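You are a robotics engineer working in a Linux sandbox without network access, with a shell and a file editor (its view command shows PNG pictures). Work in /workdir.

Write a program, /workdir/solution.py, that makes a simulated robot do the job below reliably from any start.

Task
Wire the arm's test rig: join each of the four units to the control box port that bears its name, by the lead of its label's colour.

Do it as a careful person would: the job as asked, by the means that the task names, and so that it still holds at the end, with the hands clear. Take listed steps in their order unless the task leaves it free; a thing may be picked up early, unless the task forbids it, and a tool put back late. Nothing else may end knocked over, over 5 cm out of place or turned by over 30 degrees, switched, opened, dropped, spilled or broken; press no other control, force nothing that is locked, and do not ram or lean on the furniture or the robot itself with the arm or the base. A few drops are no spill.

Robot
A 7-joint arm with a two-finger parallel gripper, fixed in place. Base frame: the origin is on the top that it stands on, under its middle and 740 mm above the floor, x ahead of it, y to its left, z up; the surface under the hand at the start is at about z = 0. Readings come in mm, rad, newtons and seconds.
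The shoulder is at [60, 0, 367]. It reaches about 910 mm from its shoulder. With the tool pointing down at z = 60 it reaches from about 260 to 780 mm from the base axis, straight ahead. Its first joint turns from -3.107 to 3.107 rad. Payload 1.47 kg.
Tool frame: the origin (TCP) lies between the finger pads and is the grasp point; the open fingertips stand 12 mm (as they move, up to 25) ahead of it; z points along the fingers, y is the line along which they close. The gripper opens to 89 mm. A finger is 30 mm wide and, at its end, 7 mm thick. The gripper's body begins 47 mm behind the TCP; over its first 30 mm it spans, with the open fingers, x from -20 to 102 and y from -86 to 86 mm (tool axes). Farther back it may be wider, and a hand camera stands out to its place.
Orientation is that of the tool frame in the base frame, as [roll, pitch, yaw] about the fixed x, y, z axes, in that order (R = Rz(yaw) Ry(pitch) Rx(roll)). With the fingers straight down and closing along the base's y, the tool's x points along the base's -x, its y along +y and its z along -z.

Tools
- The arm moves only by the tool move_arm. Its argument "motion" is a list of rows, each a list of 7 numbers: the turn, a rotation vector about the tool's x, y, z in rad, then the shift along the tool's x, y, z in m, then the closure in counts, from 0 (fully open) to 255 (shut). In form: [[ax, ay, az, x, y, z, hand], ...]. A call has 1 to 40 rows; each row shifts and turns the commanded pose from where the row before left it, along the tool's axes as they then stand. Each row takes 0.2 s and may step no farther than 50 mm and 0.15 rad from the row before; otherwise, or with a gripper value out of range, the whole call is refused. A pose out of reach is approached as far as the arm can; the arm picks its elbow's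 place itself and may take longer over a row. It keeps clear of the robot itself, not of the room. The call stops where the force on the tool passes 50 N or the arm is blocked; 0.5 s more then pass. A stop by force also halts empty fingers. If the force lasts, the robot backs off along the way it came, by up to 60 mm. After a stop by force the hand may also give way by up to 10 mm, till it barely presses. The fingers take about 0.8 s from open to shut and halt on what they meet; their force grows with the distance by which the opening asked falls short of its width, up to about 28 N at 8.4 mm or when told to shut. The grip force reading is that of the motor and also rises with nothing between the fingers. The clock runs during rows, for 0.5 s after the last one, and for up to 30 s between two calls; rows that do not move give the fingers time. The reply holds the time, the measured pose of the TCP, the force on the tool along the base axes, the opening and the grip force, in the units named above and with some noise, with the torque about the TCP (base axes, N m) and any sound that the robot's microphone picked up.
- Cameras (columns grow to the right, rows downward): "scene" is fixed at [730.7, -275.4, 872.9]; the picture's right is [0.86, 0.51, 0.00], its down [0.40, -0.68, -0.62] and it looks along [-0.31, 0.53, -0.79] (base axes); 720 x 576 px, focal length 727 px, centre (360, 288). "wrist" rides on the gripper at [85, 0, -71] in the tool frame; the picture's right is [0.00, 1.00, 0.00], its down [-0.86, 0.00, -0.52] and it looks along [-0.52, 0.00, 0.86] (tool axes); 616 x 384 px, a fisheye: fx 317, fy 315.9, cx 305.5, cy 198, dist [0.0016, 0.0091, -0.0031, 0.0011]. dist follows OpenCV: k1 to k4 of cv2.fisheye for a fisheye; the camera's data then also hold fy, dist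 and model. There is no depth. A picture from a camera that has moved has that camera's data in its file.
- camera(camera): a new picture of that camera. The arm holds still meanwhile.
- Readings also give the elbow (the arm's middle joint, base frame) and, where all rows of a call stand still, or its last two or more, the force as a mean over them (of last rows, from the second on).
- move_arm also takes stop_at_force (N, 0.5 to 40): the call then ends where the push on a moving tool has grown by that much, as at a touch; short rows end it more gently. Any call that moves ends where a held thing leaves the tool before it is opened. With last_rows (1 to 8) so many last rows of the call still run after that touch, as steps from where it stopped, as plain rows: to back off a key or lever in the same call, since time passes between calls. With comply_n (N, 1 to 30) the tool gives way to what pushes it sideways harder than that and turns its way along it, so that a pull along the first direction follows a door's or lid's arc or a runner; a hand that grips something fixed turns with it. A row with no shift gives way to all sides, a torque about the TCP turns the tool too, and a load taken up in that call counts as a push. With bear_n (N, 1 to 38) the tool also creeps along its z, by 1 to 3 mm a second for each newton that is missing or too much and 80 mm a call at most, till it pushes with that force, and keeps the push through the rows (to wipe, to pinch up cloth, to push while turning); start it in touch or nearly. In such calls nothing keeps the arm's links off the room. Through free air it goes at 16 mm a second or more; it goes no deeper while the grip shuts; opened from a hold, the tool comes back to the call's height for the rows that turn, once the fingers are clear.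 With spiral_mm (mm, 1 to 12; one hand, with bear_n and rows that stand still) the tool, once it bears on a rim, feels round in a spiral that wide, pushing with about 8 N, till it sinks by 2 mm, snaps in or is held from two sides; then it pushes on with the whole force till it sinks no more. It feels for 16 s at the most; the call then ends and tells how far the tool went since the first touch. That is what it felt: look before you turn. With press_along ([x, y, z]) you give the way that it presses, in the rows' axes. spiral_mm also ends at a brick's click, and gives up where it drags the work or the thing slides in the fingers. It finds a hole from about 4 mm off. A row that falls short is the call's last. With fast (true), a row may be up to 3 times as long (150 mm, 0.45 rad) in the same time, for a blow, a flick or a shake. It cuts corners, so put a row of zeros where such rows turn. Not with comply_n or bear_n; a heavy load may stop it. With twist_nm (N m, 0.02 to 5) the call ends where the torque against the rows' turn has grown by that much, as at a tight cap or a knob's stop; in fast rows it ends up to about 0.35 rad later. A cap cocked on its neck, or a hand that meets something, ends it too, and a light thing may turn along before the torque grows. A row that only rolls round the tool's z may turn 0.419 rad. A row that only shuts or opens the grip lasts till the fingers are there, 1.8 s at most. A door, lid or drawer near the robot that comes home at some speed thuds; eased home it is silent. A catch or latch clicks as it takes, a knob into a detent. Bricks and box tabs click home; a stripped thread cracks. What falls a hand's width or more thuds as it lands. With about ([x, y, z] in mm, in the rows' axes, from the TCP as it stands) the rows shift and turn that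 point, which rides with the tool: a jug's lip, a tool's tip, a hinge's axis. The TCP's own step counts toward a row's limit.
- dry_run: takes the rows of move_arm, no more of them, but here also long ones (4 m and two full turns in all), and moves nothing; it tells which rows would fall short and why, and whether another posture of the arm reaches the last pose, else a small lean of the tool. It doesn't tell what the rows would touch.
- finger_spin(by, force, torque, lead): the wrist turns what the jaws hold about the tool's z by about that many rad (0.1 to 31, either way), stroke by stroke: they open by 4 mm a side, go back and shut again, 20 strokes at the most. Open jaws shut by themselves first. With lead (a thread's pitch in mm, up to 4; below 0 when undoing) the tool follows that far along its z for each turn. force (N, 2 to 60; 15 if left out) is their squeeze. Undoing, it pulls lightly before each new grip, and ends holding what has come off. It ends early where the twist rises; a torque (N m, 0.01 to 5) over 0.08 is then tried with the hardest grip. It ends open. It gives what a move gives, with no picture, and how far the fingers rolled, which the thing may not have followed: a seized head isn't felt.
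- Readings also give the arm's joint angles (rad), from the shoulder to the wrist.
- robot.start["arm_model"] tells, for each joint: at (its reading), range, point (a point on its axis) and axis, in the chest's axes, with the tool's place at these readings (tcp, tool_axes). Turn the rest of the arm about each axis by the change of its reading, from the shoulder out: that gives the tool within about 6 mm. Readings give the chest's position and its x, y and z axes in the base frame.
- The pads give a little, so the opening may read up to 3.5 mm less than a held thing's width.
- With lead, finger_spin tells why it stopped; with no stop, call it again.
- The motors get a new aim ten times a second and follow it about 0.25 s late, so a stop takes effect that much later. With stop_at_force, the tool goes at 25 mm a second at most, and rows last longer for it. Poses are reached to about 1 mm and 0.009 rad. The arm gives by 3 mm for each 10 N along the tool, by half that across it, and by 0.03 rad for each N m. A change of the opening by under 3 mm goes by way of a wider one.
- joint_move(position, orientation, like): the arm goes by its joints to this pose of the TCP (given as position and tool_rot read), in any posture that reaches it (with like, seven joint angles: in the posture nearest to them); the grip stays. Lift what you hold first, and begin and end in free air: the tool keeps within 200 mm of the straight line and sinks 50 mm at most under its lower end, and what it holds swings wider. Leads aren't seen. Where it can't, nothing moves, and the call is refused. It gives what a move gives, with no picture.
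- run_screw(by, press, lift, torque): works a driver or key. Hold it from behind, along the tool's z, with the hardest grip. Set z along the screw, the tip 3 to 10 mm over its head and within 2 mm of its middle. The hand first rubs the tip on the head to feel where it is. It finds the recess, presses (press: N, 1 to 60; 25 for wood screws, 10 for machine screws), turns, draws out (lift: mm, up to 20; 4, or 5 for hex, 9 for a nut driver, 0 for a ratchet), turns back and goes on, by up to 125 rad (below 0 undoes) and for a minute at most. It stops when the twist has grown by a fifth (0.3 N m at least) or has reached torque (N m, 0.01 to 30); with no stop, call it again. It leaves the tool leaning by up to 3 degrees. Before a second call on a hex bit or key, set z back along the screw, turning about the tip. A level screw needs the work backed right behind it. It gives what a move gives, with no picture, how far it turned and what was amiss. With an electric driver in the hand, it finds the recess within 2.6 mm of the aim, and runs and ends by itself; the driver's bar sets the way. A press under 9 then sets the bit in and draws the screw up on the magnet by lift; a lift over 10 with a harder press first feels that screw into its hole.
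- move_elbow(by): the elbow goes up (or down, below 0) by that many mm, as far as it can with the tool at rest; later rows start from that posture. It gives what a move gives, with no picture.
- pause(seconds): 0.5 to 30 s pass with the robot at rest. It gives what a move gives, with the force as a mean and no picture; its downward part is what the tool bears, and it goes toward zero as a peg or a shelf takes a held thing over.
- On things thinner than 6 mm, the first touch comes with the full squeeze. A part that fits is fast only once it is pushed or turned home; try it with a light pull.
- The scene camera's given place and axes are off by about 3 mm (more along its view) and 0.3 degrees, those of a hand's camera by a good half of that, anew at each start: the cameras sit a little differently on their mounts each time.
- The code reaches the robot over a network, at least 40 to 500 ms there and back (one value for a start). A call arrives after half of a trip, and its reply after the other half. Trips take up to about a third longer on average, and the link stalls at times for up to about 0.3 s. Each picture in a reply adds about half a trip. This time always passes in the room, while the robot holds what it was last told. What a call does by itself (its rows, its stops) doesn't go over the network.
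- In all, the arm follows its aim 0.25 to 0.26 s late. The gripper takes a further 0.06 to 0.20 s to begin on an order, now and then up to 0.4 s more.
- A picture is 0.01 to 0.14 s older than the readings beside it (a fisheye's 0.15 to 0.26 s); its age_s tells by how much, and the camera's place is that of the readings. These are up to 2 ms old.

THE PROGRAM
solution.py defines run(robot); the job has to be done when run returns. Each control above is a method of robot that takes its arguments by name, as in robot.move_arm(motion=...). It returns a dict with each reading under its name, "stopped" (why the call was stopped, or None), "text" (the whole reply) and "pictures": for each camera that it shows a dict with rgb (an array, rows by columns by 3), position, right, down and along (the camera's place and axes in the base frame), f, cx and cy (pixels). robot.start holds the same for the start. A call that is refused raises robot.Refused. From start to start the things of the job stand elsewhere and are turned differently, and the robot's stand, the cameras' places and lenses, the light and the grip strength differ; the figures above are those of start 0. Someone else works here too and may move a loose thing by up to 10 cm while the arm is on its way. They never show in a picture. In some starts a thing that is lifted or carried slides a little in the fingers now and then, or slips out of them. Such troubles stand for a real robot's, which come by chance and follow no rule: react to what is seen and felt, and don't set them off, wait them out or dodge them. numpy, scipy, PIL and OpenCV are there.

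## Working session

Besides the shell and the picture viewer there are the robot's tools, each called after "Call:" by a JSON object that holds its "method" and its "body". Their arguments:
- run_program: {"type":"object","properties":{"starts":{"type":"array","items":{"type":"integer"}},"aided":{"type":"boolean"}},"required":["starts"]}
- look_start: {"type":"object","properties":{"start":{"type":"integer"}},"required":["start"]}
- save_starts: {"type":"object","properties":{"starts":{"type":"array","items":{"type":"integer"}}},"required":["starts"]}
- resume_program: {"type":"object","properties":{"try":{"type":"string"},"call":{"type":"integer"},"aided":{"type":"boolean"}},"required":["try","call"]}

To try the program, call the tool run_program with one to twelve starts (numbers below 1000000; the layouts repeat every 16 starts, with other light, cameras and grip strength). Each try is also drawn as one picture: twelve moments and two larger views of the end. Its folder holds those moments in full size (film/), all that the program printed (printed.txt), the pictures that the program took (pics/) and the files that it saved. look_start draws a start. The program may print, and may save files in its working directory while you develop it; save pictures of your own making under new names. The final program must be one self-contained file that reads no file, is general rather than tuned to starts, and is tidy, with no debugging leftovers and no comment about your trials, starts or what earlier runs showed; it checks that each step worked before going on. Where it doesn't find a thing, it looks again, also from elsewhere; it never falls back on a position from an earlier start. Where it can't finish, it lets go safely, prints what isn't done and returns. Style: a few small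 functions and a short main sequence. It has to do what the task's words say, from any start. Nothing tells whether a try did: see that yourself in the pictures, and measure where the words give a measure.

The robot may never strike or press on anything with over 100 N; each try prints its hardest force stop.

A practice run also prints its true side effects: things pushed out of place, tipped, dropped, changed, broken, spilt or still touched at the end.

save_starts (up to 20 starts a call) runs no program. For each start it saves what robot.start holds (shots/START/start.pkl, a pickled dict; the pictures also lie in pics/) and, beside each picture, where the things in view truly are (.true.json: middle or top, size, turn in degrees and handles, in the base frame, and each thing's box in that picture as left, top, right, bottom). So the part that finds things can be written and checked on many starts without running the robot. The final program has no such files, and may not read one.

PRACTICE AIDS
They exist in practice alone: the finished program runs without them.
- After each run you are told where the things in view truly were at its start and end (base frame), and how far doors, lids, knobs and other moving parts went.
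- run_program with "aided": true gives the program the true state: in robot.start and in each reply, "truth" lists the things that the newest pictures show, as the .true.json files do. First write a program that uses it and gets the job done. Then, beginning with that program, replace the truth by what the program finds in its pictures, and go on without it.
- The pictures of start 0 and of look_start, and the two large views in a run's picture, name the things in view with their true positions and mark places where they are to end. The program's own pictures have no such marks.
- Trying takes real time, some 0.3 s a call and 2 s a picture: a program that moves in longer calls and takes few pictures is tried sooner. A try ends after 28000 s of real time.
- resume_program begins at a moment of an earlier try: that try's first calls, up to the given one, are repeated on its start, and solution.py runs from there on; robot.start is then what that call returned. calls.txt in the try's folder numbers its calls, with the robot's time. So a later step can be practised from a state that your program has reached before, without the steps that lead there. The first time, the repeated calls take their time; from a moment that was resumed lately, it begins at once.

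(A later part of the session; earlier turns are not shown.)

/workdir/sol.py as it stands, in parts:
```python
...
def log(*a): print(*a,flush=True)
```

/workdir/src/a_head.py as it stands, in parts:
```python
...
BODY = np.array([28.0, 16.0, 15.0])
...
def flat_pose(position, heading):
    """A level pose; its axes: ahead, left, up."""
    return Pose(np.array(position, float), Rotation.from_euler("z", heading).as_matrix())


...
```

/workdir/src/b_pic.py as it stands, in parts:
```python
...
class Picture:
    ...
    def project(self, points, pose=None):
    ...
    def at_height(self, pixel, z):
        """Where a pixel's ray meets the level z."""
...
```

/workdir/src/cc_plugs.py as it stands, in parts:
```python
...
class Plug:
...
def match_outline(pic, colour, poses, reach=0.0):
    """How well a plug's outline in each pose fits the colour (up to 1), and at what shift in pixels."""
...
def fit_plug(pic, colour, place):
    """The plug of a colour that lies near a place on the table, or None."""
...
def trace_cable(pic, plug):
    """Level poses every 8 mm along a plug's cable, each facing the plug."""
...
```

View /workdir/v/a.png

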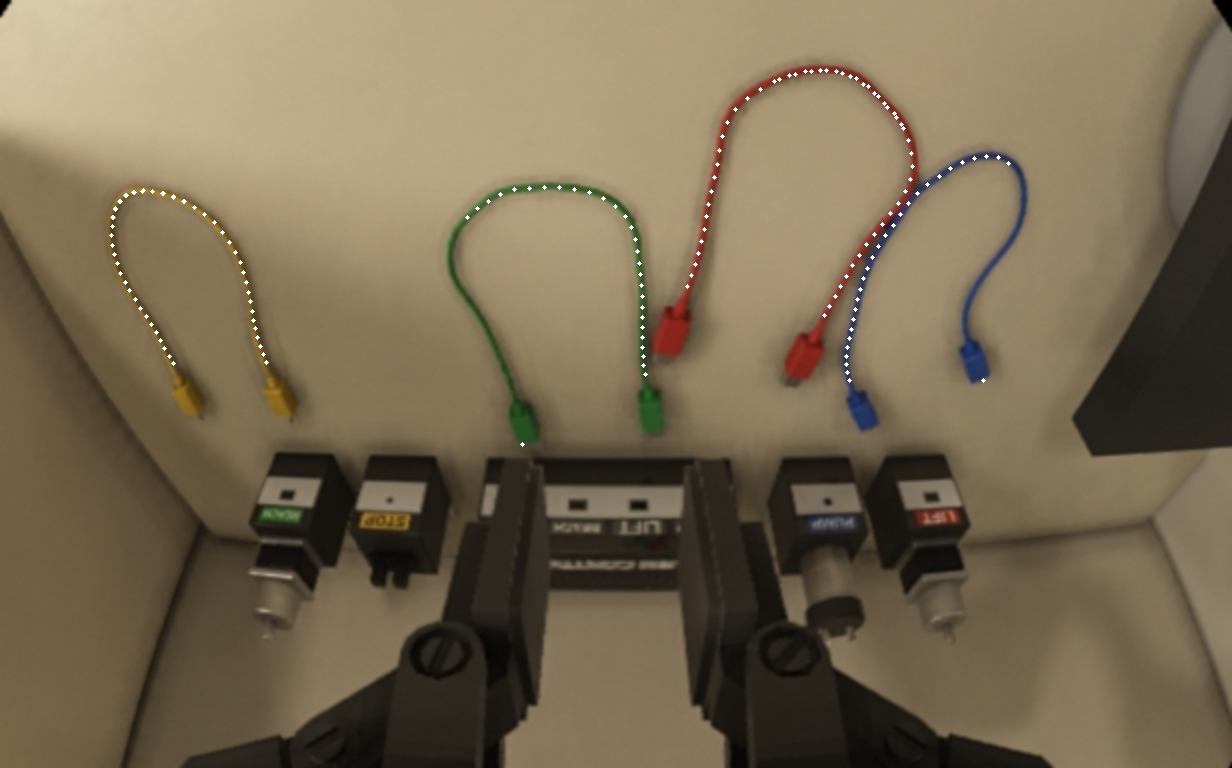

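```bash
cd /workdir && ls && wc -l src/*.py && cat build.py && cat src/a_head.py src/b_pic.py src/c_rig.py
```

```text
base.py
build.py
dv.py
lib0.py
mont.py
pics
runs
shots
sol.py
solution.py
src
start0
t1.py
t2.py
t3.py
t4.py
v
x1.py
   74 src/a_head.py
   58 src/b_pic.py
  123 src/c_rig.py
  131 src/cc_plugs.py
   91 src/d_arm.py
   51 src/dd_bench.py
   47 src/e_survey.py
  240 src/f_act.py
  815 total
import sys,glob
parts=[open(f).read() for f in sorted(glob.glob('src/*.py'))]
s=''.join(parts)
if sys.argv[1]=='final':
    s=''.join(l for l in s.splitlines(True) if '# DEV' not in l).rstrip()+'\n'
else:
    s+='\nimport pickle\nnp.set_printoptions(suppress=True,linewidth=200,precision=2,legacy="1.25")\ndef log(*a): print(*a,flush=True)\n'
    open('sol.py','w').write(s)
    if sys.argv[1]!='dev': s+=open(sys.argv[1]).read()
open('solution.py','w').write(s)
"""Wire the test rig: plug each coloured lead into its unit and into the port of the same name.

Lengths are in mm and angles in rad. The hand works with its camera behind the fingers, so that
the camera looks along a held plug at the socket.
"""
from dataclasses import dataclass

import cv2
import numpy as np
from scipy import ndimage
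from scipy.optimize import least_squares, linear_sum_assignment
from scipy.spatial.transform import Rotation

UP = np.array([0.0, 0.0, 1.0])

# Each colour's offset from the table's colour, in r, g, b shares.
COLOURS = {"red": (0.27, -0.135, -0.135), "blue": (-0.18, -0.085, 0.265),
           "yellow": (0.125, 0.06, -0.185), "green": (-0.115, 0.17, -0.055)}

# The rig: heights of sockets and labels on its front.
SOCKET_Z, LABEL_Z = 45.0, 64.0

# A plug's body (length, width, height), the boot behind it and the longest metal tip.
BODY = np.array([28.0, 16.0, 15.0])
BOOT, TIP = 10.0, 14.0
CABLE_SPAN = 350.0      # how far apart two places on a lead's ends may be taken

FINGER_ROW = 238        # the open fingers show below this row of the hand's picture
OPENING = 25.0          # of the fingers round a plug or a cable
LEANS = (0.26, 0.38)    # of the fingers toward the rig, which keeps the hand's body off the motors


class Failed(Exception):
    """A step that could not be done."""


@dataclass
class Pose:
    position: np.ndarray
    axes: np.ndarray

    def shifted(self, by):
        return Pose(self.position + by, self.axes)

    def at_least(self, z):
        return self.shifted(UP * max(0.0, z - self.position[2]))

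    def apply(self, points):
        return self.position + np.asarray(points, float) @ self.axes.T

    def then(self, local):
        return Pose(self.apply(local.position), self.axes @ local.axes)

    def inverse(self):
        return Pose(-self.position @ self.axes, self.axes.T)


def flat_pose(position, heading):
    """A level pose; its axes: ahead, left, up."""
    return Pose(np.array(position, float), Rotation.from_euler("z", heading).as_matrix())


def heading_of(vector):
    return float(np.arctan2(vector[1], vector[0]))


def wrap(angle):
    return (angle + np.pi) % (2 * np.pi) - np.pi


def grid(*axes):
    return np.stack(np.meshgrid(*axes, indexing="ij"), -1)


# ---------------------------------------------------------------- pictures

class Picture:
    """A picture with its camera's geometry and the strength of each lead colour per pixel."""

    def __init__(self, data):
        self.rgb = np.asarray(data["rgb"], np.float32)
        self.grey = self.rgb.mean(2)
        self.pose = Pose(np.array(data["position"], float),
                         np.column_stack([data["right"], data["down"], data["along"]]))
        self.focal = np.array([data["f"], data.get("fy", data["f"])])
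        self.centre = np.array([data["cx"], data["cy"]])
        self.dist = data["dist"] if data.get("model") == "fisheye" else None
        self.colour = self._colours()

    def _colours(self):
        table = np.median(self.rgb[self.grey >= np.median(self.grey)], axis=0)
        light = cv2.GaussianBlur(self.rgb, (0, 0), 0.6) / table.astype(np.float32) + 0.03
        shares = light / light.sum(2, keepdims=True)
        around = ndimage.median_filter(shares[4::8, 4::8], (19, 19, 1))
        offset = shares - cv2.resize(around, shares.shape[1::-1])
        hues = np.array(list(COLOURS.values()), np.float32)
        size = np.linalg.norm(hues, axis=1)
        along = offset @ (hues.T / size)
        pure = along > 0.85 * np.linalg.norm(offset, axis=2, keepdims=True)
        strength = np.minimum(along / size, 1) * pure
        return {name: np.ascontiguousarray(strength[..., i]) for i, name in enumerate(COLOURS)}

    def others(self, colour):
        return np.max([layer for name, layer in self.colour.items() if name != colour], axis=0)

    def _bend(self, angle):
        return 1 + sum(k * angle ** (2 * i + 2) for i, k in enumerate(self.dist))

    def project(self, points, pose=None):
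        local = (pose or self.pose).inverse().apply(points)
        side, depth = local[..., :2], local[..., 2:]
        if self.dist is None:
            return self.centre + self.focal * side / np.maximum(depth, 1e-3)
        radius = np.linalg.norm(side, axis=-1, keepdims=True) + 1e-9
        angle = np.minimum(np.arctan2(radius, depth), 1.5)
        return self.centre + self.focal * side / radius * angle * self._bend(angle)

    def at_height(self, pixel, z):
        """Where a pixel's ray meets the level z."""
        side = (np.asarray(pixel, float) - self.centre) / self.focal
        if self.dist is not None:
            radius = np.linalg.norm(side) + 1e-9
            side = side / radius * np.tan(radius / self._bend(radius))
        ray = self.pose.axes @ np.append(side, 1.0)
        return self.pose.position + ray * (z - self.pose.position[2]) / min(ray[2], -1e-3)

    def sample(self, layer, points, outside=0.0):
        """A layer's values where the given points of the room appear."""
        pixels = np.clip(self.project(points), -99, 9999)
        return ndimage.map_coordinates(layer, [pixels[..., 1], pixels[..., 0]], order=1, cval=outside)


# ---------------------------------------------------------------- finding the rig

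@dataclass(eq=False)
class Socket:
    pose: Pose              # at the hole's mouth; axes: inward, left, up
    flat: bool              # takes a flat plug, which has to be level
    colour: str = None      # of the lead that belongs in it
    filled: bool = False


def row_through(points, seen_from):
    """The pose of the upright front through the points: on the table under their middle, facing in."""
    flat = np.array(points)[:, :2]
    middle = (flat.min(0) + flat.max(0)) / 2
    normal = np.linalg.svd(flat - flat.mean(0))[2][1]
    middle += normal * ((flat.mean(0) - middle) @ normal)
    return flat_pose([*middle, 0], heading_of(normal * np.sign((middle - seen_from[:2]) @ normal)))


def label_score(pic, name, place, heading):
    """How much a place looks like a unit's front: coloured label, light plate, dark foot."""
    def patch(layer, lefts, heights):
        front = flat_pose([*place[:2], 0], heading)
        return pic.sample(layer, front.apply(grid([0], lefts, heights)), np.nan)

    plate = patch(pic.grey, [-21, -16, -11, 11, 16, 21], [33, 39, 45, 51])
    foot = patch(pic.grey, [-22, -11, 0, 11, 22], [8, 14, 21])
    label = patch(pic.colour[name], np.linspace(-17, 17, 9), [60, 62, 64, 66, 68])
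    light, dark = np.percentile(plate, 15), np.percentile(foot, 80)
    return np.nan_to_num((light - dark) / (light + dark + 1) * min(1.0, label.mean() / 0.35))


def find_row(pic):
    """The rig's front, from three or four of the units' labels; or None."""
    labels = []
    for name, strength in pic.colour.items():
        mask = cv2.morphologyEx(np.uint8(strength > 0.3), cv2.MORPH_CLOSE, np.ones((5, 5), np.uint8))
        _, _, stats, centres = cv2.connectedComponentsWithStats(mask)
        places = [pic.at_height(c, LABEL_Z) for c, s in zip(centres[1:], stats[1:]) if 25 < s[4] < 3000]
        tries = [(label_score(pic, name, p, heading_of(p - pic.pose.position) + turn), tuple(p))
                 for p in places if np.linalg.norm(p) < 1200 for turn in np.arange(-1.2, 1.3, 0.15)]
        score, place = max(tries, default=(0, None))
        if score > 0.3:
            labels.append(place)
    if len(labels) < 3:
        return None
    row = row_through(labels, pic.pose.position)
    return row if np.abs(row.inverse().apply(labels)[:, 0]).max() < 20 else None


def find_holes(pic, row):
    """Dark holes in the light plates: their places along the row, their pixels and areas."""
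    local = grid([0], np.arange(-400, 400, 1 / 3), np.arange(27, 63, 1 / 3))[0]
    front = pic.sample(pic.grey, row.apply(local))
    depth = 1 - front / (ndimage.grey_closing(front, (54, 1)) + 1)
    blobs, count = ndimage.label(depth > 0.35)
    holes = []
    for blob in range(1, count + 1):
        points = local[blobs == blob]
        centre, area = points.mean(0), len(points) / 9
        sight = row.inverse().apply(pic.pose.position) - centre
        if not (8 < area < 190 and abs(centre[2] - SOCKET_Z) < 10 and abs(sight[1]) < 1.25 * abs(sight[0])):
            continue
        rim = [(0, y, z) for y in (-11, -5, 0, 5, 11) for z in (-13, -8, 0, 8) if z or abs(y) > 5]
        light = pic.sample(pic.grey, row.apply(centre + rim)).min()
        if light > 1.4 * pic.sample(pic.grey, row.apply([centre, centre - 30 * UP]), np.inf).max():
            holes.append((centre[1], pic.project(row.apply(centre)), area))
    return holes


def place_sockets(pics, row):
    """Fit the sockets' places and the camera's mounting error to the holes in several pictures."""
    seen = sorted(((*hole, pic) for pic in pics for hole in find_holes(pic, row)), key=lambda h: h[0])
    groups = np.split(np.arange(len(seen)), np.flatnonzero(np.diff([h[0] for h in seen]) > 15) + 1)
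    groups = [[seen[i] for i in group] for group in groups if len(group) > 1]
    log("holes", [[round(h[0], 1) for h in g] for g in groups], len(seen))  # DEV
    if len(groups) != 2 * len(COLOURS):
        raise Failed(f"{len(groups)} sockets were found")

    def unpack(x):
        places = np.column_stack([x[6:].reshape(-1, 2), np.full(len(groups), SOCKET_Z)])
        return Pose(x[:3], Rotation.from_rotvec(x[3:6] / 500).as_matrix()), places

    def misfit(x):
        error, places = unpack(x)
        pixels = [pic.project(place, pic.pose.then(error)) - pixel
                  for place, group in zip(places, groups) for _, pixel, _, pic in group]
        return np.concatenate([np.ravel(pixels) / 0.25, x[:6] / 1.7])

    guess = [row.apply([0, group[0][0], 0])[:2] for group in groups]
    fit = least_squares(misfit, np.append(np.zeros(6), guess), loss="soft_l1")
    error, places = unpack(fit.x)
    row = row_through(places, pics[0].pose.position)
    log("fit", fit.x[:6].round(2), "rms", (np.sqrt(np.mean(fit.fun[:-6] ** 2)) * .25).round(2), row.position.round(1), np.degrees(heading_of(row.axes[:, 0])).round(2), row.inverse().apply(places)[:, :2].round(1).tolist(), [round(np.median([h[2] for h in g])) for g in groups])  # DEV
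    sockets = [Socket(Pose(place, row.axes), np.median([h[2] for h in group]) > 80)
               for place, group in zip(places, groups)]
    return row, sockets, error


def read_label(pics, socket):
    """The lettering above a socket, normalised, and the strength of each colour behind it."""
    points = socket.pose.apply(grid([0], np.arange(-18.5, 18.6, 0.5), np.arange(14, 24.1, 0.5))[0])
    pic = max(pics, key=lambda p: np.ptp(p.project(points)[..., 0]) * (p.project(points)[..., 1].max() < FINGER_ROW))
    text = pic.sample(pic.grey, points).astype(float)
    text = ndimage.gaussian_filter(text, 1) - ndimage.gaussian_filter(text, 8)
    tints = [np.percentile(pic.sample(layer, points), 70) for layer in pic.colour.values()]
    return text / np.linalg.norm(text), tints


def assign_colours(pics, sockets):
    """Give each unit's socket its label's colour, and each port that of the unit of the same name."""
    texts, tints = zip(*(read_label(pics, socket) for socket in sockets))
    units, colours = linear_sum_assignment(tints, maximize=True)
    ports = [i for i in range(len(sockets)) if i not in units]
    likeness = np.array([[max(abs(np.sum(texts[u] * np.roll(texts[p], k, 0))) for k in range(-2, 3))
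                          * (sockets[u].flat == sockets[p].flat) for p in ports] for u in units])
    log("tints", np.round(tints, 2).max(1), units, colours, "likeness", likeness.round(2).tolist())  # DEV
    for u, p in zip(*linear_sum_assignment(likeness, maximize=True)):
        if likeness[u, p] < 0.5 or tints[units[u]][colours[u]] < 0.25:
            raise Failed("the labels could not be read")
        sockets[units[u]].colour = sockets[ports[p]].colour = list(COLOURS)[colours[u]]
```

```bash
cd /workdir && cat src/cc_plugs.py src/d_arm.py src/dd_bench.py
```

```text
# ---------------------------------------------------------------- finding plugs and cables

@dataclass(eq=False)
class Plug:
    colour: str
    pose: Pose              # at the body's middle; axes: toward the tip, left, up

    @property
    def heading(self):
        return heading_of(self.pose.axes[:, 0])


def cone(*rings):
    """Points on rings, given as (place along a plug, radius)."""
    turn = np.linspace(0, 2 * np.pi, 12, endpoint=False)
    return np.array([(x, r * np.cos(t), r * np.sin(t)) for x, r in rings for t in turn])


PLUG_PARTS = (grid(*np.outer(BODY / 2, [-1, 1])).reshape(-1, 3),
              cone((-BODY[0] / 2, 3.7), (-BODY[0] / 2 - BOOT, 2.8)),
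              cone((-BODY[0] / 2 - BOOT, 2.0), (-BODY[0] / 2 - BOOT - 6, 2.0)))


def match_outline(pic, colour, poses, reach=0.0):
    """How well a plug's outline in each pose fits the colour (up to 1), and at what shift in pixels."""
    place = np.mean([pose.position for pose in poses], axis=0)
    centre = pic.project(place)
    zoom = 3 * np.linalg.norm(place - pic.pose.position) / pic.focal[0]
    half, spare = 110, int(3 * reach)

    def patch(layer):
        warp = np.column_stack([zoom * np.eye(2), half + spare - zoom * centre])
        return cv2.warpAffine(layer, warp, (2 * (half + spare) + 1,) * 2)

    own = patch(pic.colour[colour])
    level = max(0.25, 0.5 * np.percentile(own, 99))
    evidence = np.clip((own - level) / (0.4 * level), -1, 1).astype(np.float32)
    evidence[patch(pic.others(colour)) > 0.35] = 0
    results = []
    for pose in poses:
        shape = np.zeros((2 * half + 1,) * 2, np.uint8)
        for part in PLUG_PARTS:
            corners = (pic.project(pose.apply(part)) - centre) * zoom + half
            cv2.fillConvexPoly(shape, cv2.convexHull(np.int32(np.round(corners * 16))), 1, shift=4)
        template = np.float32(shape) * 2 - cv2.dilate(shape, cv2.getStructuringElement(cv2.MORPH_ELLIPSE, (19, 19)))
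        _, score, _, spot = cv2.minMaxLoc(cv2.matchTemplate(evidence, template, cv2.TM_CCORR))
        results.append((score / np.abs(template).sum(), (np.array(spot) - spare) / zoom))
    return results


def fit_plug(pic, colour, place):
    """The plug of a colour that lies near a place on the table, or None."""
    heading = 0.0
    for span, count, reach in ((np.pi, 36, 14), (0.2, 20, 4), (0.04, 8, 2)):
        headings = heading + np.linspace(-span, span, count + 1)
        results = match_outline(pic, colour, [flat_pose(place, h) for h in headings], reach)
        best = np.argmax([score for score, _ in results])
        (score, shift), heading = results[best], headings[best]
        place = pic.at_height(pic.project(place) + shift, BODY[2] / 2)
    log("      fit", colour, place[:2], round(np.degrees(wrap(heading)), 1), round(score, 2))  # DEV
    return Plug(colour, flat_pose(place, heading)) if score > 0.5 else None


def table_map(row):
    """Points 2 mm apart on the table before the rig, at a plug's height."""
    return row.apply(grid(np.arange(-460, 0, 2), np.arange(-460, 460, 2), [BODY[2] / 2])[:, :, 0])


def find_plugs(pic, row, colour, near=None):
    """The loose plugs of a colour in a picture; with near, only those within 30 mm of that place."""
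    points = table_map(row)
    solid = ndimage.gaussian_filter(pic.sample(pic.colour[colour], points), 2.5)
    peaks = (solid == ndimage.maximum_filter(solid, 11)) & (solid > max(0.3, 0.6 * solid.max()))
    if near is not None:
        peaks &= np.linalg.norm(points - near, axis=-1) < 30
    plugs = []
    for place in points[peaks][np.argsort(-solid[peaks])][:5]:
        plug = fit_plug(pic, colour, place)
        if plug and all(np.linalg.norm(plug.pose.position - p.pose.position) > 14 for p in plugs):
            plugs.append(plug)
    return plugs


def trace_cable(pic, plug):
    """Level poses every 8 mm along a plug's cable, each facing the plug."""
    place, heading = plug.pose.apply([-BODY[0] / 2 - BOOT, 0, -3]), plug.heading
    turns = np.linspace(-0.6, 0.6, 25)
    poses = []
    while len(poses) < 28:
        probes = [flat_pose(place, heading + t).apply(grid(-np.arange(4, 21, 2), [0], [0])) for t in turns]
        seen = pic.sample(pic.colour[plug.colour], probes).reshape(len(turns), -1).mean(1)
        best = np.argmax(seen - 0.1 * np.abs(turns))
        if seen[best] < 0.12:
            break
        heading += turns[best]
        place = flat_pose(place, heading).apply([-8, 0, 0])
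        poses.append(flat_pose(place, heading))
    return poses


def crowding(pics, colour, pose, top):
    """How much of other leads, or of its own loop, is where the fingers would come down round a pose."""
    local = grid(np.arange(-21, 16, 2), np.arange(-21, 22, 2), np.arange(2, top, 3)).reshape(-1, 3)
    points = pose.apply(local) - UP * pose.position[2]
    count = 0
    for name in COLOURS:
        taken = np.min([pic.sample(pic.colour[name], points) for pic in pics], axis=0) > 0.35
        count += np.sum(taken & ((name != colour) | (np.abs(local[:, 1]) > 12)))
    return count


def held_pose(pic, colour, expected):
    """A held plug's pose in the tool's frame, near the expected one; None if it is not there."""
    moves = grid(np.arange(-4, 4.1, 1), np.arange(-4, 4.1, 0.5)).reshape(-1, 2)
    poses = [expected.then(Pose(np.array([ahead, 0, up]), np.eye(3))) for ahead, up in moves]
    results = match_outline(pic, colour, [pic.tool.then(pose) for pose in poses])
    scores = np.array([score for score, _ in results])
    best = np.argmax(scores - 0.002 * np.sum(moves ** 2, axis=1))
    log("      held", moves[best], round(scores[best], 3), "at0", round(scores[len(scores) // 2], 3), "free", moves[np.argmax(scores)], round(scores.max(), 3), match_outline(pic, colour, [pic.tool.then(expected)], 6), expected.position)  # DEV
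    return poses[best] if scores[best] > 0.7 and np.abs(moves[best]).max() < 2.5 else None


def seating_gap(pic, socket):
    """How far the plug in a socket stands out from being home; None if there is none."""
    gaps = np.arange(-3, TIP, 0.5)
    poses = [socket.pose.then(flat_pose([-BODY[0] / 2 - gap, 0, 0], 0)) for gap in gaps]
    scores = [score for score, _ in match_outline(pic, socket.colour, poses)]
    log("      seat", socket.colour, gaps[np.argmax(scores)], round(max(scores), 2))  # DEV
    return gaps[np.argmax(scores)] if max(scores) > 0.5 else None


# ---------------------------------------------------------------- the arm

def hand_axes(heading, lean):
    """Fingers down and leaning ahead, the camera behind them."""
    return Rotation.from_euler("yz", [np.pi - lean, heading]).as_matrix()


def between(start, path, step):
    """Poses along straight lines from start through the path, at most a step apart."""
    poses = [start]
    for goal in path:
        last = poses[-1]
        turn = Rotation.from_matrix(last.axes.T @ goal.axes).as_rotvec()
        shift = goal.position - last.position
        count = int(max(1, np.ceil(max(np.linalg.norm(shift), 320 * np.linalg.norm(turn)) / step)))
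        poses += [Pose(last.position + shift * k, last.axes @ Rotation.from_rotvec(turn * k).as_matrix())
                  for k in np.arange(1, count + 1) / count]
    return poses


class Arm:
    """The robot's controls in terms of poses in the base frame."""

    def __init__(self, robot):
        self.robot = robot
        self.closure = 0
        self._read(robot.start)
        self.shoulder = np.array(robot.start["arm_model"]["point"][0], float)
        self.mount = self.pose.inverse().then(Picture(robot.start["pictures"]["wrist"]).pose)
        self.mount_error = Pose(np.zeros(3), np.eye(3))

    def _read(self, reply):
        self.reply = reply
        self.pose = Pose(np.array(reply["position"], float),
                         Rotation.from_euler("xyz", reply["tool_rot"]).as_matrix())
        self.width = reply["grip_width"]
        return reply

    def _rows(self, path, step):
        poses = between(self.pose, path, step)
        steps = [a.inverse().then(b) for a, b in zip(poses, poses[1:])]
        return [[*Rotation.from_matrix(s.axes).as_rotvec().tolist(), *(s.position / 1000).tolist(), self.closure]
                for s in steps]

    def move(self, *path, step=40.0, rest=0, **options):
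        """Go through the poses and stand still for some rows; tells whether nothing stopped it."""
        rows = self._rows(path, step) + [[0.0] * 6 + [self.closure]] * rest
        for first in range(0, len(rows), 40):
            if self._read(self.robot.move_arm(motion=rows[first:first + 40], **options))["stopped"]:
                log("   stopped", self.reply["stopped"][:110], self.pose.position, self.reply["force"])  # DEV
                return False
        return True

    def settle(self, goal, within=0.6):
        """Nudge the tool on to a pose that friction has left it a little short of."""
        for _ in range(5):
            miss = goal.position - self.pose.position
            if np.linalg.norm(miss) < within:
                break
            self.move(goal.shifted(-0.3 * miss), rest=1)

    def reaches(self, *path):
        reply = self.robot.dry_run(motion=self._rows(path, 80.0)[:40])
        log("   dry", reply["text"][:230])  # DEV
        return "would fall short" not in reply

    def unfold(self, goal):
        """Go to a pose in the plain elbow-up posture."""
        azimuth = heading_of(goal.position - self.shoulder)
        roll = wrap(azimuth - heading_of(goal.axes[:, 0]))
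        self._read(self.robot.joint_move(
            position=goal.position.tolist(), orientation=Rotation.from_matrix(goal.axes).as_euler("xyz").tolist(),
            like=[azimuth, 0.0, 0.0, 2.3, 0.0, 0.8, roll]))

    def grip(self, width):
        self.closure = int(np.clip(round(253.5 - 2.83 * width), 0, 255)) if width else 255
        self.move(rest=1)

    def look(self):
        """A picture from the hand's camera, placed by its calibration."""
        pic = Picture(self.robot.camera(camera="wrist")["pictures"]["wrist"])
        pic.tool = pic.pose.then(self.mount.inverse())
        pic.pose = pic.pose.then(self.mount_error)
        return pic

    def viewing(self, target, heading, lean, distance):
        """The tool's pose that has a target in the middle of the camera's picture."""
        axes = hand_axes(heading, lean)
        return Pose(target - axes @ self.mount.apply([0, 0, distance]), axes)


# ---------------------------------------------------------------- room for the hand

def box_points(low, high):
    return grid(*(np.linspace(a, b, int((b - a) / 14) + 2) for a, b in zip(low, high))).reshape(-1, 3)


# The nearly shut hand in the tool's frame: fingers, knuckles, body, block, camera, wrist.
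HAND = np.vstack([box_points(*box) for box in (
    ((-15, -26, -25), (15, 26, 23)), ((-8, -58, -55), (8, 58, -37)), ((-25, -50, -90), (25, 50, -47)),
    ((-33, -50, -150), (33, 50, -90)), ((-57, -20, -125), (-30, 20, -84)), ((78, -13, -100), (110, 13, -67)),
    ((-42, -42, -290), (42, 42, -150)))])
STAND = (np.array([-140.0, -130.0, 70.0]), np.array([140.0, 215.0, 103.0]))


class Bench:
    """The rig with its sockets, and what the hand has to keep clear of."""

    def __init__(self, row, sockets):
        self.row, self.sockets = row, sockets
        self.inward, self.heading = row.axes[:, 0], heading_of(row.axes[:, 0])
        lefts = [self.left_of(socket) for socket in sockets]
        end = max(lefts)
        tall = [((9, left - 25, 0), (62, left + 25, 160)) for left in lefts[:2] + lefts[-2:]]
        bounds = [((140, -2e3, 0), (2e3, 2e3, 2e3)), ((-2e3, end + 175, 0), (2e3, 2e3, 2e3)),
                  ((-2e3, -2e3, 0), (2e3, -end - 175, 2e3))]
        self.blocks = np.array([((0, -end - 31, 0), (85, end + 31, 89))] + tall + bounds)

    def left_of(self, thing):
        return self.row.inverse().apply(thing.pose.position)[1]

    def clearance(self, pose):
        points = pose.apply(HAND)
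        local = self.row.inverse().apply(points)
        boxes = [(points, *STAND)] + [(local, low, high) for low, high in self.blocks]
        return min(np.linalg.norm(p - np.clip(p, low, high), axis=1).min() for p, low, high in boxes)

    def is_clear(self, start, *path, margin=4.0):
        margin = min(margin, self.clearance(start) - 1)
        return all(self.clearance(pose) > margin for pose in between(start, path, 15.0)[1:])

    def route(self, start, goal, height, margin=4.0):
        """A clear way from start to goal: up, across and down, if need be higher or round by the front."""
        for rise, back in ((0, 0), (0, 40), (25, 40), (50, 40), (50, 90), (120, 40)):
            out = [pose.at_least(height + rise) for pose in (start, goal)]
            wide = [pose.shifted(-back * self.inward) for pose in out] if back else []
            path = [out[0], *wide, out[1], goal]
            if self.is_clear(start, *path, margin=margin):
                return path
        return None
```

```bash
cd /workdir && cat src/e_survey.py src/f_act.py; cat dv.py t4.py lib0.py
```

```text
def overview(row, left=0.0, back=0.0):
    """The tool's pose for a view of the table before the rig."""
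    return Pose(row.apply([-280 - back, left, 255]), hand_axes(heading_of(row.axes[:, 0]), 0.26))


def search_row(arm):
    """Find the rig's front in the scene camera's picture, else by looking round with the hand."""
    row = find_row(Picture(arm.robot.start["pictures"]["scene"]))
    bearing = heading_of(arm.pose.position)
    for turn in (0.0, 0.6, -0.6, 1.2, -1.2):
        for facing in (1.3, -1.3):
            if row is None:
                place = flat_pose([0, 0, 0], bearing + turn).apply([430, 0, 330])
                try:
                    arm.unfold(Pose(place, hand_axes(bearing + turn + facing, 0.2)))
                except arm.robot.Refused:
                    continue
                row = find_row(arm.look()) or find_row(Picture(arm.robot.camera(camera="scene")["pictures"]["scene"]))
    if row is None:
        raise Failed("the rig was not found")
    return row


def survey(arm):
    """Measure the rig's front and its sockets, and calibrate the hand's camera on them."""
    row = search_row(arm)
    arm.unfold(overview(row))
    log("unfolded", arm.reply["joint angles"], arm.reply["time"], arm.reply["stopped"])  # DEV
    pics = []
    for distance in (200, 230, 185):
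        arm.move(arm.viewing(row.apply([0, 0, LABEL_Z]), heading_of(row.axes[:, 0]), 0.38, distance + 170), rest=2)
        row = find_row(arm.look()) or row
        for left, turn, lean in ((200, 0, 0.44), (130, 0.45, 0.35), (0, 0, 0.5), (-130, -0.45, 0.35), (-200, 0, 0.44)):
            target = row.apply([0, left, SOCKET_Z + 8])
            arm.move(arm.viewing(target, heading_of(row.axes[:, 0]) + turn, lean, distance), rest=3)
            pics.append(arm.look())
        try:
            row, sockets, error = place_sockets(pics, row)
            assign_colours(pics, sockets)
        except Failed as failure:
            reason = failure
        else:
            arm.mount_error = error
            return row, sockets
    raise reason


# ---------------------------------------------------------------- handling the leads

def travel(arm, bench, goal, height=110.0, margin=4.0, **options):
    path = bench.route(arm.pose, goal, height, margin)
    if path is None or not arm.move(*path, rest=2, **options):
        raise Failed("the hand's way was blocked")


def grasp_pose(pose, lean, behind):
    """The tool's pose with its fingertips just on the table, a little behind a level pose."""
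    position = pose.apply([-behind, 0, 0])
    position[2] = 24.5 * np.cos(lean) + 15 * np.sin(lean)
    return Pose(position, hand_axes(heading_of(pose.axes[:, 0]), lean))


def can_grasp(arm, bench, grasp):
    """Whether the hand has room and reach to come down to a pose."""
    turn = wrap(heading_of(grasp.axes[:, 0]) + np.pi - bench.heading)
    if not -1.4 < turn < 2.0 or not bench.is_clear(grasp.shifted(200 * UP), grasp):
        return False
    path = bench.clearance(grasp) > 4 and bench.route(arm.pose, grasp, 160)
    return bool(path) and arm.reaches(*path)


def plug_grasp(plug, lean):
    return grasp_pose(plug.pose, lean, 4 + 27 * np.sin(lean))


def pinch(arm, grasp):
    """Come down to the table round a thing and shut the fingers; tells whether they got down."""
    arm.move(grasp.shifted(20 * UP), rest=1)
    arm.settle(grasp.shifted(20 * UP), 0.8)
    arm.move(grasp.shifted(-3 * UP), step=3.0, stop_at_force=3.5)
    log("   down", arm.pose.position - grasp.position, arm.reply["force"])  # DEV
    if arm.pose.position[2] > grasp.position[2] + 2.5:
        return False
    arm.grip(0)
    log("   shut", arm.width, arm.reply["gripper_force"], arm.reply["force"])  # DEV
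    return True


def let_go(arm):
    arm.grip(OPENING)
    arm.move(arm.pose.shifted(45 * UP))


def pick_up(arm, bench, plug, lean):
    """Look closely at a plug and take it; gives its pose in the tool's frame, or None if it is not free."""
    pics = []
    for height in (125, 45):
        travel(arm, bench, plug_grasp(plug, lean).shifted(height * UP))
        pics.append(arm.look())
        found = find_plugs(pics[-1], bench.row, plug.colour, near=plug.pose.position)
        if not found or abs(wrap(found[0].heading - plug.heading)) > 0.5:
            raise Failed(f"the {plug.colour} plug is not where it was")
        plug.pose = found[0].pose
    grasp = plug_grasp(plug, lean)
    log("   crowding", crowding(pics, plug.colour, plug.pose, 45), crowding(pics, plug.colour, plug.pose, 20))  # DEV
    if crowding(pics, plug.colour, plug.pose, 45) > 8 or not bench.is_clear(arm.pose, grasp, margin=2):
        return None
    if not pinch(arm, grasp) or abs(arm.width - BODY[1]) > 2:
        let_go(arm)
        return None
    held = arm.pose.inverse().apply(plug.pose.position) * [1, 0, 1]
    return Pose(held, hand_axes(0, lean).T)


def room_map(pic, bench, colour):
    """A function that gives a place's distance from the other leads."""
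    points = table_map(bench.row)
    distance = 2 * ndimage.distance_transform_edt(pic.sample(pic.others(colour), points) < 0.3)

    def room(place):
        index = (bench.row.inverse().apply(place)[:2] + 460) / 2
        return ndimage.map_coordinates(distance, index[:, None], order=0)[0]
    return room


def resting_merit(arm, bench, room, pose):
    """How good a level pose is for a plug to lie in: free of leads, in easy reach, facing the rig."""
    inward, left, _ = bench.row.inverse().apply(pose.position)
    radius = np.linalg.norm((pose.position - arm.shoulder)[:2])
    turn = abs(wrap(heading_of(pose.axes[:, 0]) - bench.heading - 0.2))
    if not (-330 < inward < -70 and -290 < left < 220 and 210 < radius < 680):
        return -np.inf
    return min(room(pose.apply([-3, 0, 0])), 40) - 18 * max(0.0, turn - 0.4) - 0.3 * max(0.0, inward + 120)


def within_slack(bench, colour, place, used=0.0):
    return all(np.linalg.norm(place - s.pose.apply([-40, 0, 0])) < CABLE_SPAN - used
               for s in bench.sockets if s.filled and s.colour == colour)


def tow_plans(arm, bench, pic, plug):
    """Ways to draw a plug into the open by its cable, best first: (merit, hold, end of the pull)."""
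    room = room_map(pic, bench, plug.colour)
    plans = []
    for i, hold in list(enumerate(trace_cable(pic, plug)))[2::2]:
        if crowding([pic], plug.colour, hold, 6) > 3:
            continue
        link = plug.pose.position - hold.position
        length = np.linalg.norm(link)
        for swing, distance in grid(np.arange(-1.6, 1.7, 0.2), np.arange(50, 200, 25)).reshape(-1, 2):
            end = flat_pose(hold.position, heading_of(link) - swing).apply([-distance, 0, 0])
            lag = 2 * np.arctan(np.tan(swing / 2) * np.exp(-distance / length))
            end = flat_pose(end, heading_of(link) - swing + lag)
            merit = resting_merit(arm, bench, room, end.then(flat_pose([length, 0, 0], 0)))
            if merit > -np.inf and within_slack(bench, plug.colour, end.position, 8 * i) \
                    and bench.row.inverse().apply(end.position)[0] > -400:
                plans.append((merit - 0.05 * distance - 0.06 * abs(length - 65), hold, end))
    return sorted(plans, key=lambda plan: -plan[0])


def tow(arm, bench, plug):
    """Draw a plug that is covered, hemmed in or out of reach into the open by its cable."""
    target = bench.row.inverse().apply(plug.pose.apply([-70, 0, 0]))
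    target = bench.row.apply([min(target[0], -120), np.clip(target[1], -200, 170), 0])
    travel(arm, bench, arm.viewing(target, bench.heading, 0.0, 290))
    pic = arm.look()
    found = find_plugs(pic, bench.row, plug.colour, near=plug.pose.position)
    refused = []
    for merit, hold, end in tow_plans(arm, bench, pic, found[0] if found else plug)[:600]:
        facing = abs(wrap(heading_of(hold.axes[:, 0]) - bench.heading - 0.5)) < np.pi / 2
        turn = flat_pose([0, 0, 0], 0 if facing else np.pi)
        grasp, drop = (grasp_pose(pose.then(turn), 0.1, 0) for pose in (hold, end))
        path = [grasp.shifted(8 * UP), drop.shifted(8 * UP), drop.shifted(2 * UP)]
        if any(hold is h for h in refused) or not bench.is_clear(grasp, *path):
            continue
        if not can_grasp(arm, bench, grasp) or not arm.reaches(grasp.at_least(160), *path):
            refused.append(hold)
            continue
        log("   tow", plug.colour, round(merit), hold.position, round(np.degrees(heading_of(hold.axes[:, 0]))), end.position, round(np.degrees(heading_of(end.axes[:, 0]))))  # DEV
        travel(arm, bench, grasp.shifted(45 * UP))
        if pinch(arm, grasp) and 0.5 < arm.width < 6:
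            arm.move(*path, step=10.0, stop_at_force=7)
        let_go(arm)
        return
    raise Failed(f"the {plug.colour} lead could not be drawn into the open")


def put_down(arm, bench, view, colour, lean):
    """Lay the held plug on a free part of the table."""
    room = room_map(view, bench, colour)
    spots = [flat_pose(place, bench.heading) for place in table_map(bench.row)[::6, ::6].reshape(-1, 3)
             if np.linalg.norm(place - arm.pose.position) < 200 and within_slack(bench, colour, place)]
    spot = max(spots, key=lambda s: resting_merit(arm, bench, room, s)
               - 0.06 * np.linalg.norm(s.position - arm.pose.position))
    goal = plug_grasp(Plug(colour, spot), lean)
    travel(arm, bench, goal.shifted(22 * UP), 90, step=20.0)
    arm.move(goal.shifted(UP), step=4.0, stop_at_force=3.5)
    let_go(arm)


def insert(arm, bench, socket, held):
    """Carry the held plug to its socket and push it home; tells whether it went in."""
    def tool_at(gap, left=0.0, up=0.0):
        return socket.pose.then(flat_pose([-BODY[0] / 2 - gap, left, up], 0)).then(held.inverse())

    travel(arm, bench, tool_at(TIP + 8), 92, margin=0.0, step=20.0)
    for left, up in ((0, 0), (0, 2), (0, -2), (2, 0), (-2, 0)):
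        held = held_pose(arm.look(), socket.colour, held) if arm.width > 10 else None
        if held is None:
            return False
        arm.move(tool_at(TIP + 4, left, up), rest=1)
        arm.settle(tool_at(TIP + 4, left, up))
        log("   aim", (arm.pose.position - tool_at(0).position) @ bench.row.axes)  # DEV
        arm.move(tool_at(-18, left, up), step=2.0, stop_at_force=17)
        gap = (tool_at(0).position - arm.pose.position) @ bench.inward
        log("   pushed", round(gap, 1), arm.reply.get("heard"), (arm.pose.position - tool_at(0).position) @ bench.row.axes, arm.reply["force"], arm.width, arm.reply["time"])  # DEV
        if 1.5 < gap < 8 and not arm.reply.get("heard"):
            arm.move(tool_at(-25, left, up), step=2.0, stop_at_force=27)
            gap = (tool_at(0).position - arm.pose.position) @ bench.inward
            log("   pushed more", round(gap, 1), arm.reply.get("heard"))  # DEV
        if gap < 1.5 or "snap" in arm.reply.get("heard", ""):
            return True
        arm.move(tool_at(TIP + 8), step=10.0, rest=2)
    return False


def plug_in(arm, bench, view, plug, socket):
    """Try to bring a plug into a socket; tells whether the plug was free to be taken."""
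    lean = next((lean for lean in LEANS if can_grasp(arm, bench, plug_grasp(plug, lean))), None)
    held = lean and pick_up(arm, bench, plug, lean)
    if not held:
        return False
    if insert(arm, bench, socket, held):
        arm.grip(OPENING - 2)
        arm.move(arm.pose.shifted(30 * UP - 4 * bench.inward), arm.pose.shifted(50 * UP - 30 * bench.inward), rest=2)
        gap = seating_gap(arm.look(), socket)
        socket.filled = gap is not None and gap < 2.5
    elif arm.width > 10:
        put_down(arm, bench, view, plug.colour, lean)
    arm.grip(OPENING)
    return True


def pair_up(bench, view, colour):
    """The loose plugs of a lead with their sockets, left with left, the one that leads the way first."""
    sockets = sorted((s for s in bench.sockets if s.colour == colour and not s.filled), key=bench.left_of)
    plugs = sorted(find_plugs(view, bench.row, colour)[:len(sockets)], key=bench.left_of) if sockets else []
    if len(plugs) < len(sockets):
        return [(plug, min(sockets, key=lambda s: abs(bench.left_of(s) - bench.left_of(plug)))) for plug in plugs]
    leftward = sum(map(bench.left_of, sockets)) > sum(map(bench.left_of, plugs))
    return list(zip(plugs, sockets))[::-1 if leftward else 1]


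def next_step(arm, bench, viewpoint, stubborn):
    """Look over the table and plug in one plug; if none is free, draw one into the open."""
    travel(arm, bench, overview(bench.row, *viewpoint))
    view = arm.look()
    jobs = [job for colour in COLOURS for job in pair_up(bench, view, colour)]
    begun = {s.colour for s in bench.sockets if s.filled}
    jobs.sort(key=lambda job: (crowding([view], job[0].colour, job[0].pose, 3) > 25, job[0].colour not in begun))
    log("step", arm.reply["time"], [(p.colour, p.pose.position[:2].round().tolist(), round(np.degrees(p.heading)), crowding([view], p.colour, p.pose, 3), round(bench.left_of(s))) for p, s in jobs])  # DEV
    if not jobs:
        raise Failed("no loose plug was found")
    for plug, socket in jobs:
        log("  try", plug.colour, plug.pose.position[:2])  # DEV
        if plug_in(arm, bench, view, plug, socket):
            return
    tow(arm, bench, jobs[stubborn % len(jobs)][0])


def run(robot):
    arm = Arm(robot)
    bench = Bench(*survey(arm))
    arm.grip(OPENING)
    troubles = 0
    for _ in range(30):
        if all(socket.filled for socket in bench.sockets):
            break
        try:
            next_step(arm, bench, ((0, 0), (120, 0), (-120, 0), (0, 70))[troubles % 4], troubles)
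        except Failed as failure:
            log("FAILED", failure)  # DEV
            troubles += 1
            let_go(arm)
    travel(arm, bench, overview(bench.row))
    arm.look()
    print("filled", sum(s.filled for s in bench.sockets), arm.reply["time"])
import glob,json,cv2,numpy as np,os
from mont import mont
def pics(run,cam='wrist'):
    out={}
    for f in sorted(glob.glob(f'runs/{run}/pics/*_{cam}.png')):
        d=json.load(open(f[:-4]+'.json')); d['rgb']=cv2.imread(f)[:,:,::-1].copy(); out[int(os.path.basename(f).split('_')[0])]=d
    return out
def show(run,idx,cols=3,s=1,gain=None,out='v/a.png'):
    P=pics(run); ims=[]
    for i in idx:
        im=P[i]['rgb']; im=np.clip(im*(gain or 150/np.percentile(im,80)),0,255).astype(np.uint8); cv2.putText(im,str(i),(5,20),0,.7,(255,255,255),2); ims.append(im)
    mont(ims,cols,out,s)
if __name__=='__main__':
    import sys
    show(sys.argv[1],list(map(int,sys.argv[4:])),int(sys.argv[2]),float(sys.argv[3]))
from sol import *; from dv import *; import time
P=pics('007_start13'); row=flat_pose([448.2,334.4,0],np.pi/2); p=Picture(P[list(P)[-1]]); err=[.41,-.18,-3.22,.19,-1.22,.48]
p.pose=p.pose.then(Pose(np.array(err[:3]),Rotation.from_rotvec(np.array(err[3:])/500).as_matrix()))
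t=time.time(); im=cv2.resize(P[list(P)[-1]]['rgb'],None,fx=2,fy=2)
for c in COLOURS:
    for pl in find_plugs(p,row,c):
        tr=trace_cable(p,pl); print(len(tr),crowding([p],c,pl.pose,3))
        for q in tr: cv2.circle(im,tuple(np.int32(p.project(q.position)*2+.5)),2,(255,255,255),-1)
print(time.time()-t, len(HAND)); mont([im],1,'v/a.png')
import pickle,cv2,numpy as np
def load(i): return pickle.load(open(f'shots/{i}/start.pkl','rb'))
def proj(c,P):
    d=np.asarray(P,float)-c['position']
    x,y,z=d@c['right'],d@c['down'],d@c['along']
    if c.get('model')=='fisheye':
        r=np.hypot(x,y)+1e-9; th=np.arctan2(r,z); k=c['dist']
        td=th*(1+k[0]*th**2+k[1]*th**4+k[2]*th**6+k[3]*th**8)
        return np.stack([c['cx']+c['f']*td*x/r,c['cy']+c['fy']*td*y/r],-1)
    return np.stack([c['cx']+c['f']*x/z,c['cy']+c['f']*y/z],-1)
def plane(c,o,u,v,ur,vr,s):
    U,V=np.meshgrid(np.arange(ur[0],ur[1],1/s),np.arange(vr[0],vr[1],1/s))
    p=proj(c,np.asarray(o,float)+U[...,None]*np.asarray(u,float)+V[...,None]*np.asarray(v,float)).astype(np.float32)
    return cv2.remap(c['rgb'],p[...,0],p[...,1],cv2.INTER_CUBIC)
def ray(c,uv):
    uv=np.asarray(uv,float); x=(uv[...,0]-c['cx'])/c['f']; y=(uv[...,1]-c['cy'])/c.get('fy',c['f'])
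    if c.get('model')=='fisheye':
        td=np.hypot(x,y)+1e-12; th=td.copy(); k=c['dist']
        for _ in range(6): th=td/(1+k[0]*th**2+k[1]*th**4+k[2]*th**6+k[3]*th**8)
        x,y,z=np.sin(th)*x/td,np.sin(th)*y/td,np.cos(th)
    else: z=np.ones_like(x)
    d=x[...,None]*c['right']+y[...,None]*c['down']+z[...,None]*c['along']
    return d/np.linalg.norm(d,axis=-1,keepdims=True)
def tri(obs):
    A=np.zeros((3,3));b=np.zeros(3)
    for c,uv in obs:
        d=ray(c,uv);M=np.eye(3)-np.outer(d,d);A+=M;b+=M@c['position']
    P=np.linalg.solve(A,b); return P,[np.round(proj(c,P)-uv,1) for c,uv in obs]
def onplane(c,uv,o,n):
    d=ray(c,uv); return c['position']+d*(((np.asarray(o)-c['position'])@n)/(d@n))[...,None]
```

```bash
cd /workdir && python3 - <<'E'
import re
s=open('src/cc_plugs.py').read()
a=s.index('def fit_plug'); b=s.index('def table_map')
s=s[:a]+'''def fit_plug(pic, colour, place):
    """The plug of a colour that lies near a place on the table, or None."""
    def improve(plug, span, count, reach):
        place, headings = plug.pose.position, plug.heading + np.linspace(-span, span, count + 1)
        results = match_outline(pic, colour, [flat_pose(place, h) for h in headings], reach)
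        best = np.argmax([score for score, _ in results])
        place = pic.at_height(pic.project(place) + results[best][1], BODY[2] / 2)
        return Plug(colour, flat_pose(place, headings[best]), results[best][0])

    rough = improve(Plug(colour, flat_pose(place, 0)), np.pi, 36, 14)
    both = [Plug(colour, flat_pose(rough.pose.position, rough.heading + turn)) for turn in (0, np.pi)]
    both = [improve(improve(plug, 0.2, 16, 8), 0.04, 8, 2) for plug in both]
    plug = max(both, key=lambda plug: plug.score + 0.04 * len(trace_cable(pic, plug, 4)))
    log("      fit", colour, plug.pose.position[:2], round(np.degrees(plug.heading), 1), [(round(p.score, 2), len(trace_cable(pic, p, 4))) for p in both])  # DEV
    return plug if plug.score > 0.5 else None


'''+s[b:]
s=s.replace('''    pose: Pose              # at the body's middle; axes: toward the tip, left, up
''','''    pose: Pose              # at the body's middle; axes: toward the tip, left, up
    score: float = 0.0      # how well its outline fitted
''')
s=s.replace('def trace_cable(pic, plug):','def trace_cable(pic, plug, most=28):').replace('while len(poses) < 28:','while len(poses) < most:')
s=s.replace('''        count += np.sum(taken & ((name != colour) | (np.abs(local[:, 1]) > 12)))''','''        count += np.sum(taken & ((name != colour) | (np.abs(local[:, 1]) > 12) & (len(pics) > 1)))''')
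open('src/cc_plugs.py','w').write(s)
E
python3 build.py dev && python3 t4.py; cat runs/007_start13/*.txt | grep -i -A14 truly | head -40
```

```text
      fit red [321.45 220.73] 79.1 [(0.76, 4), (0.7, 0)]
      fit red [409.71 201.01] 77.1 [(0.78, 4), (0.71, 0)]
28 0
28 29
      fit blue [190.98 221.68] 127.7 [(0.71, 1), (0.71, 4)]
      fit blue [265.5  273.22] 122.0 [(0.71, 4), (0.7, 1)]
28 0
28 0
      fit yellow [782.78 259.84] 83.2 [(0.73, 4), (0.68, 0)]
      fit yellow [692.66 260.79] 85.7 [(0.74, 4), (0.7, 0)]
28 0
28 0
      fit green [508.97 286.97] 93.4 [(0.66, 1), (0.65, 4)]
      fit green [419.64 273.05] 97.1 [(0.71, 4), (0.7, 0)]
28 0
28 0
5.840924978256226 1603
```

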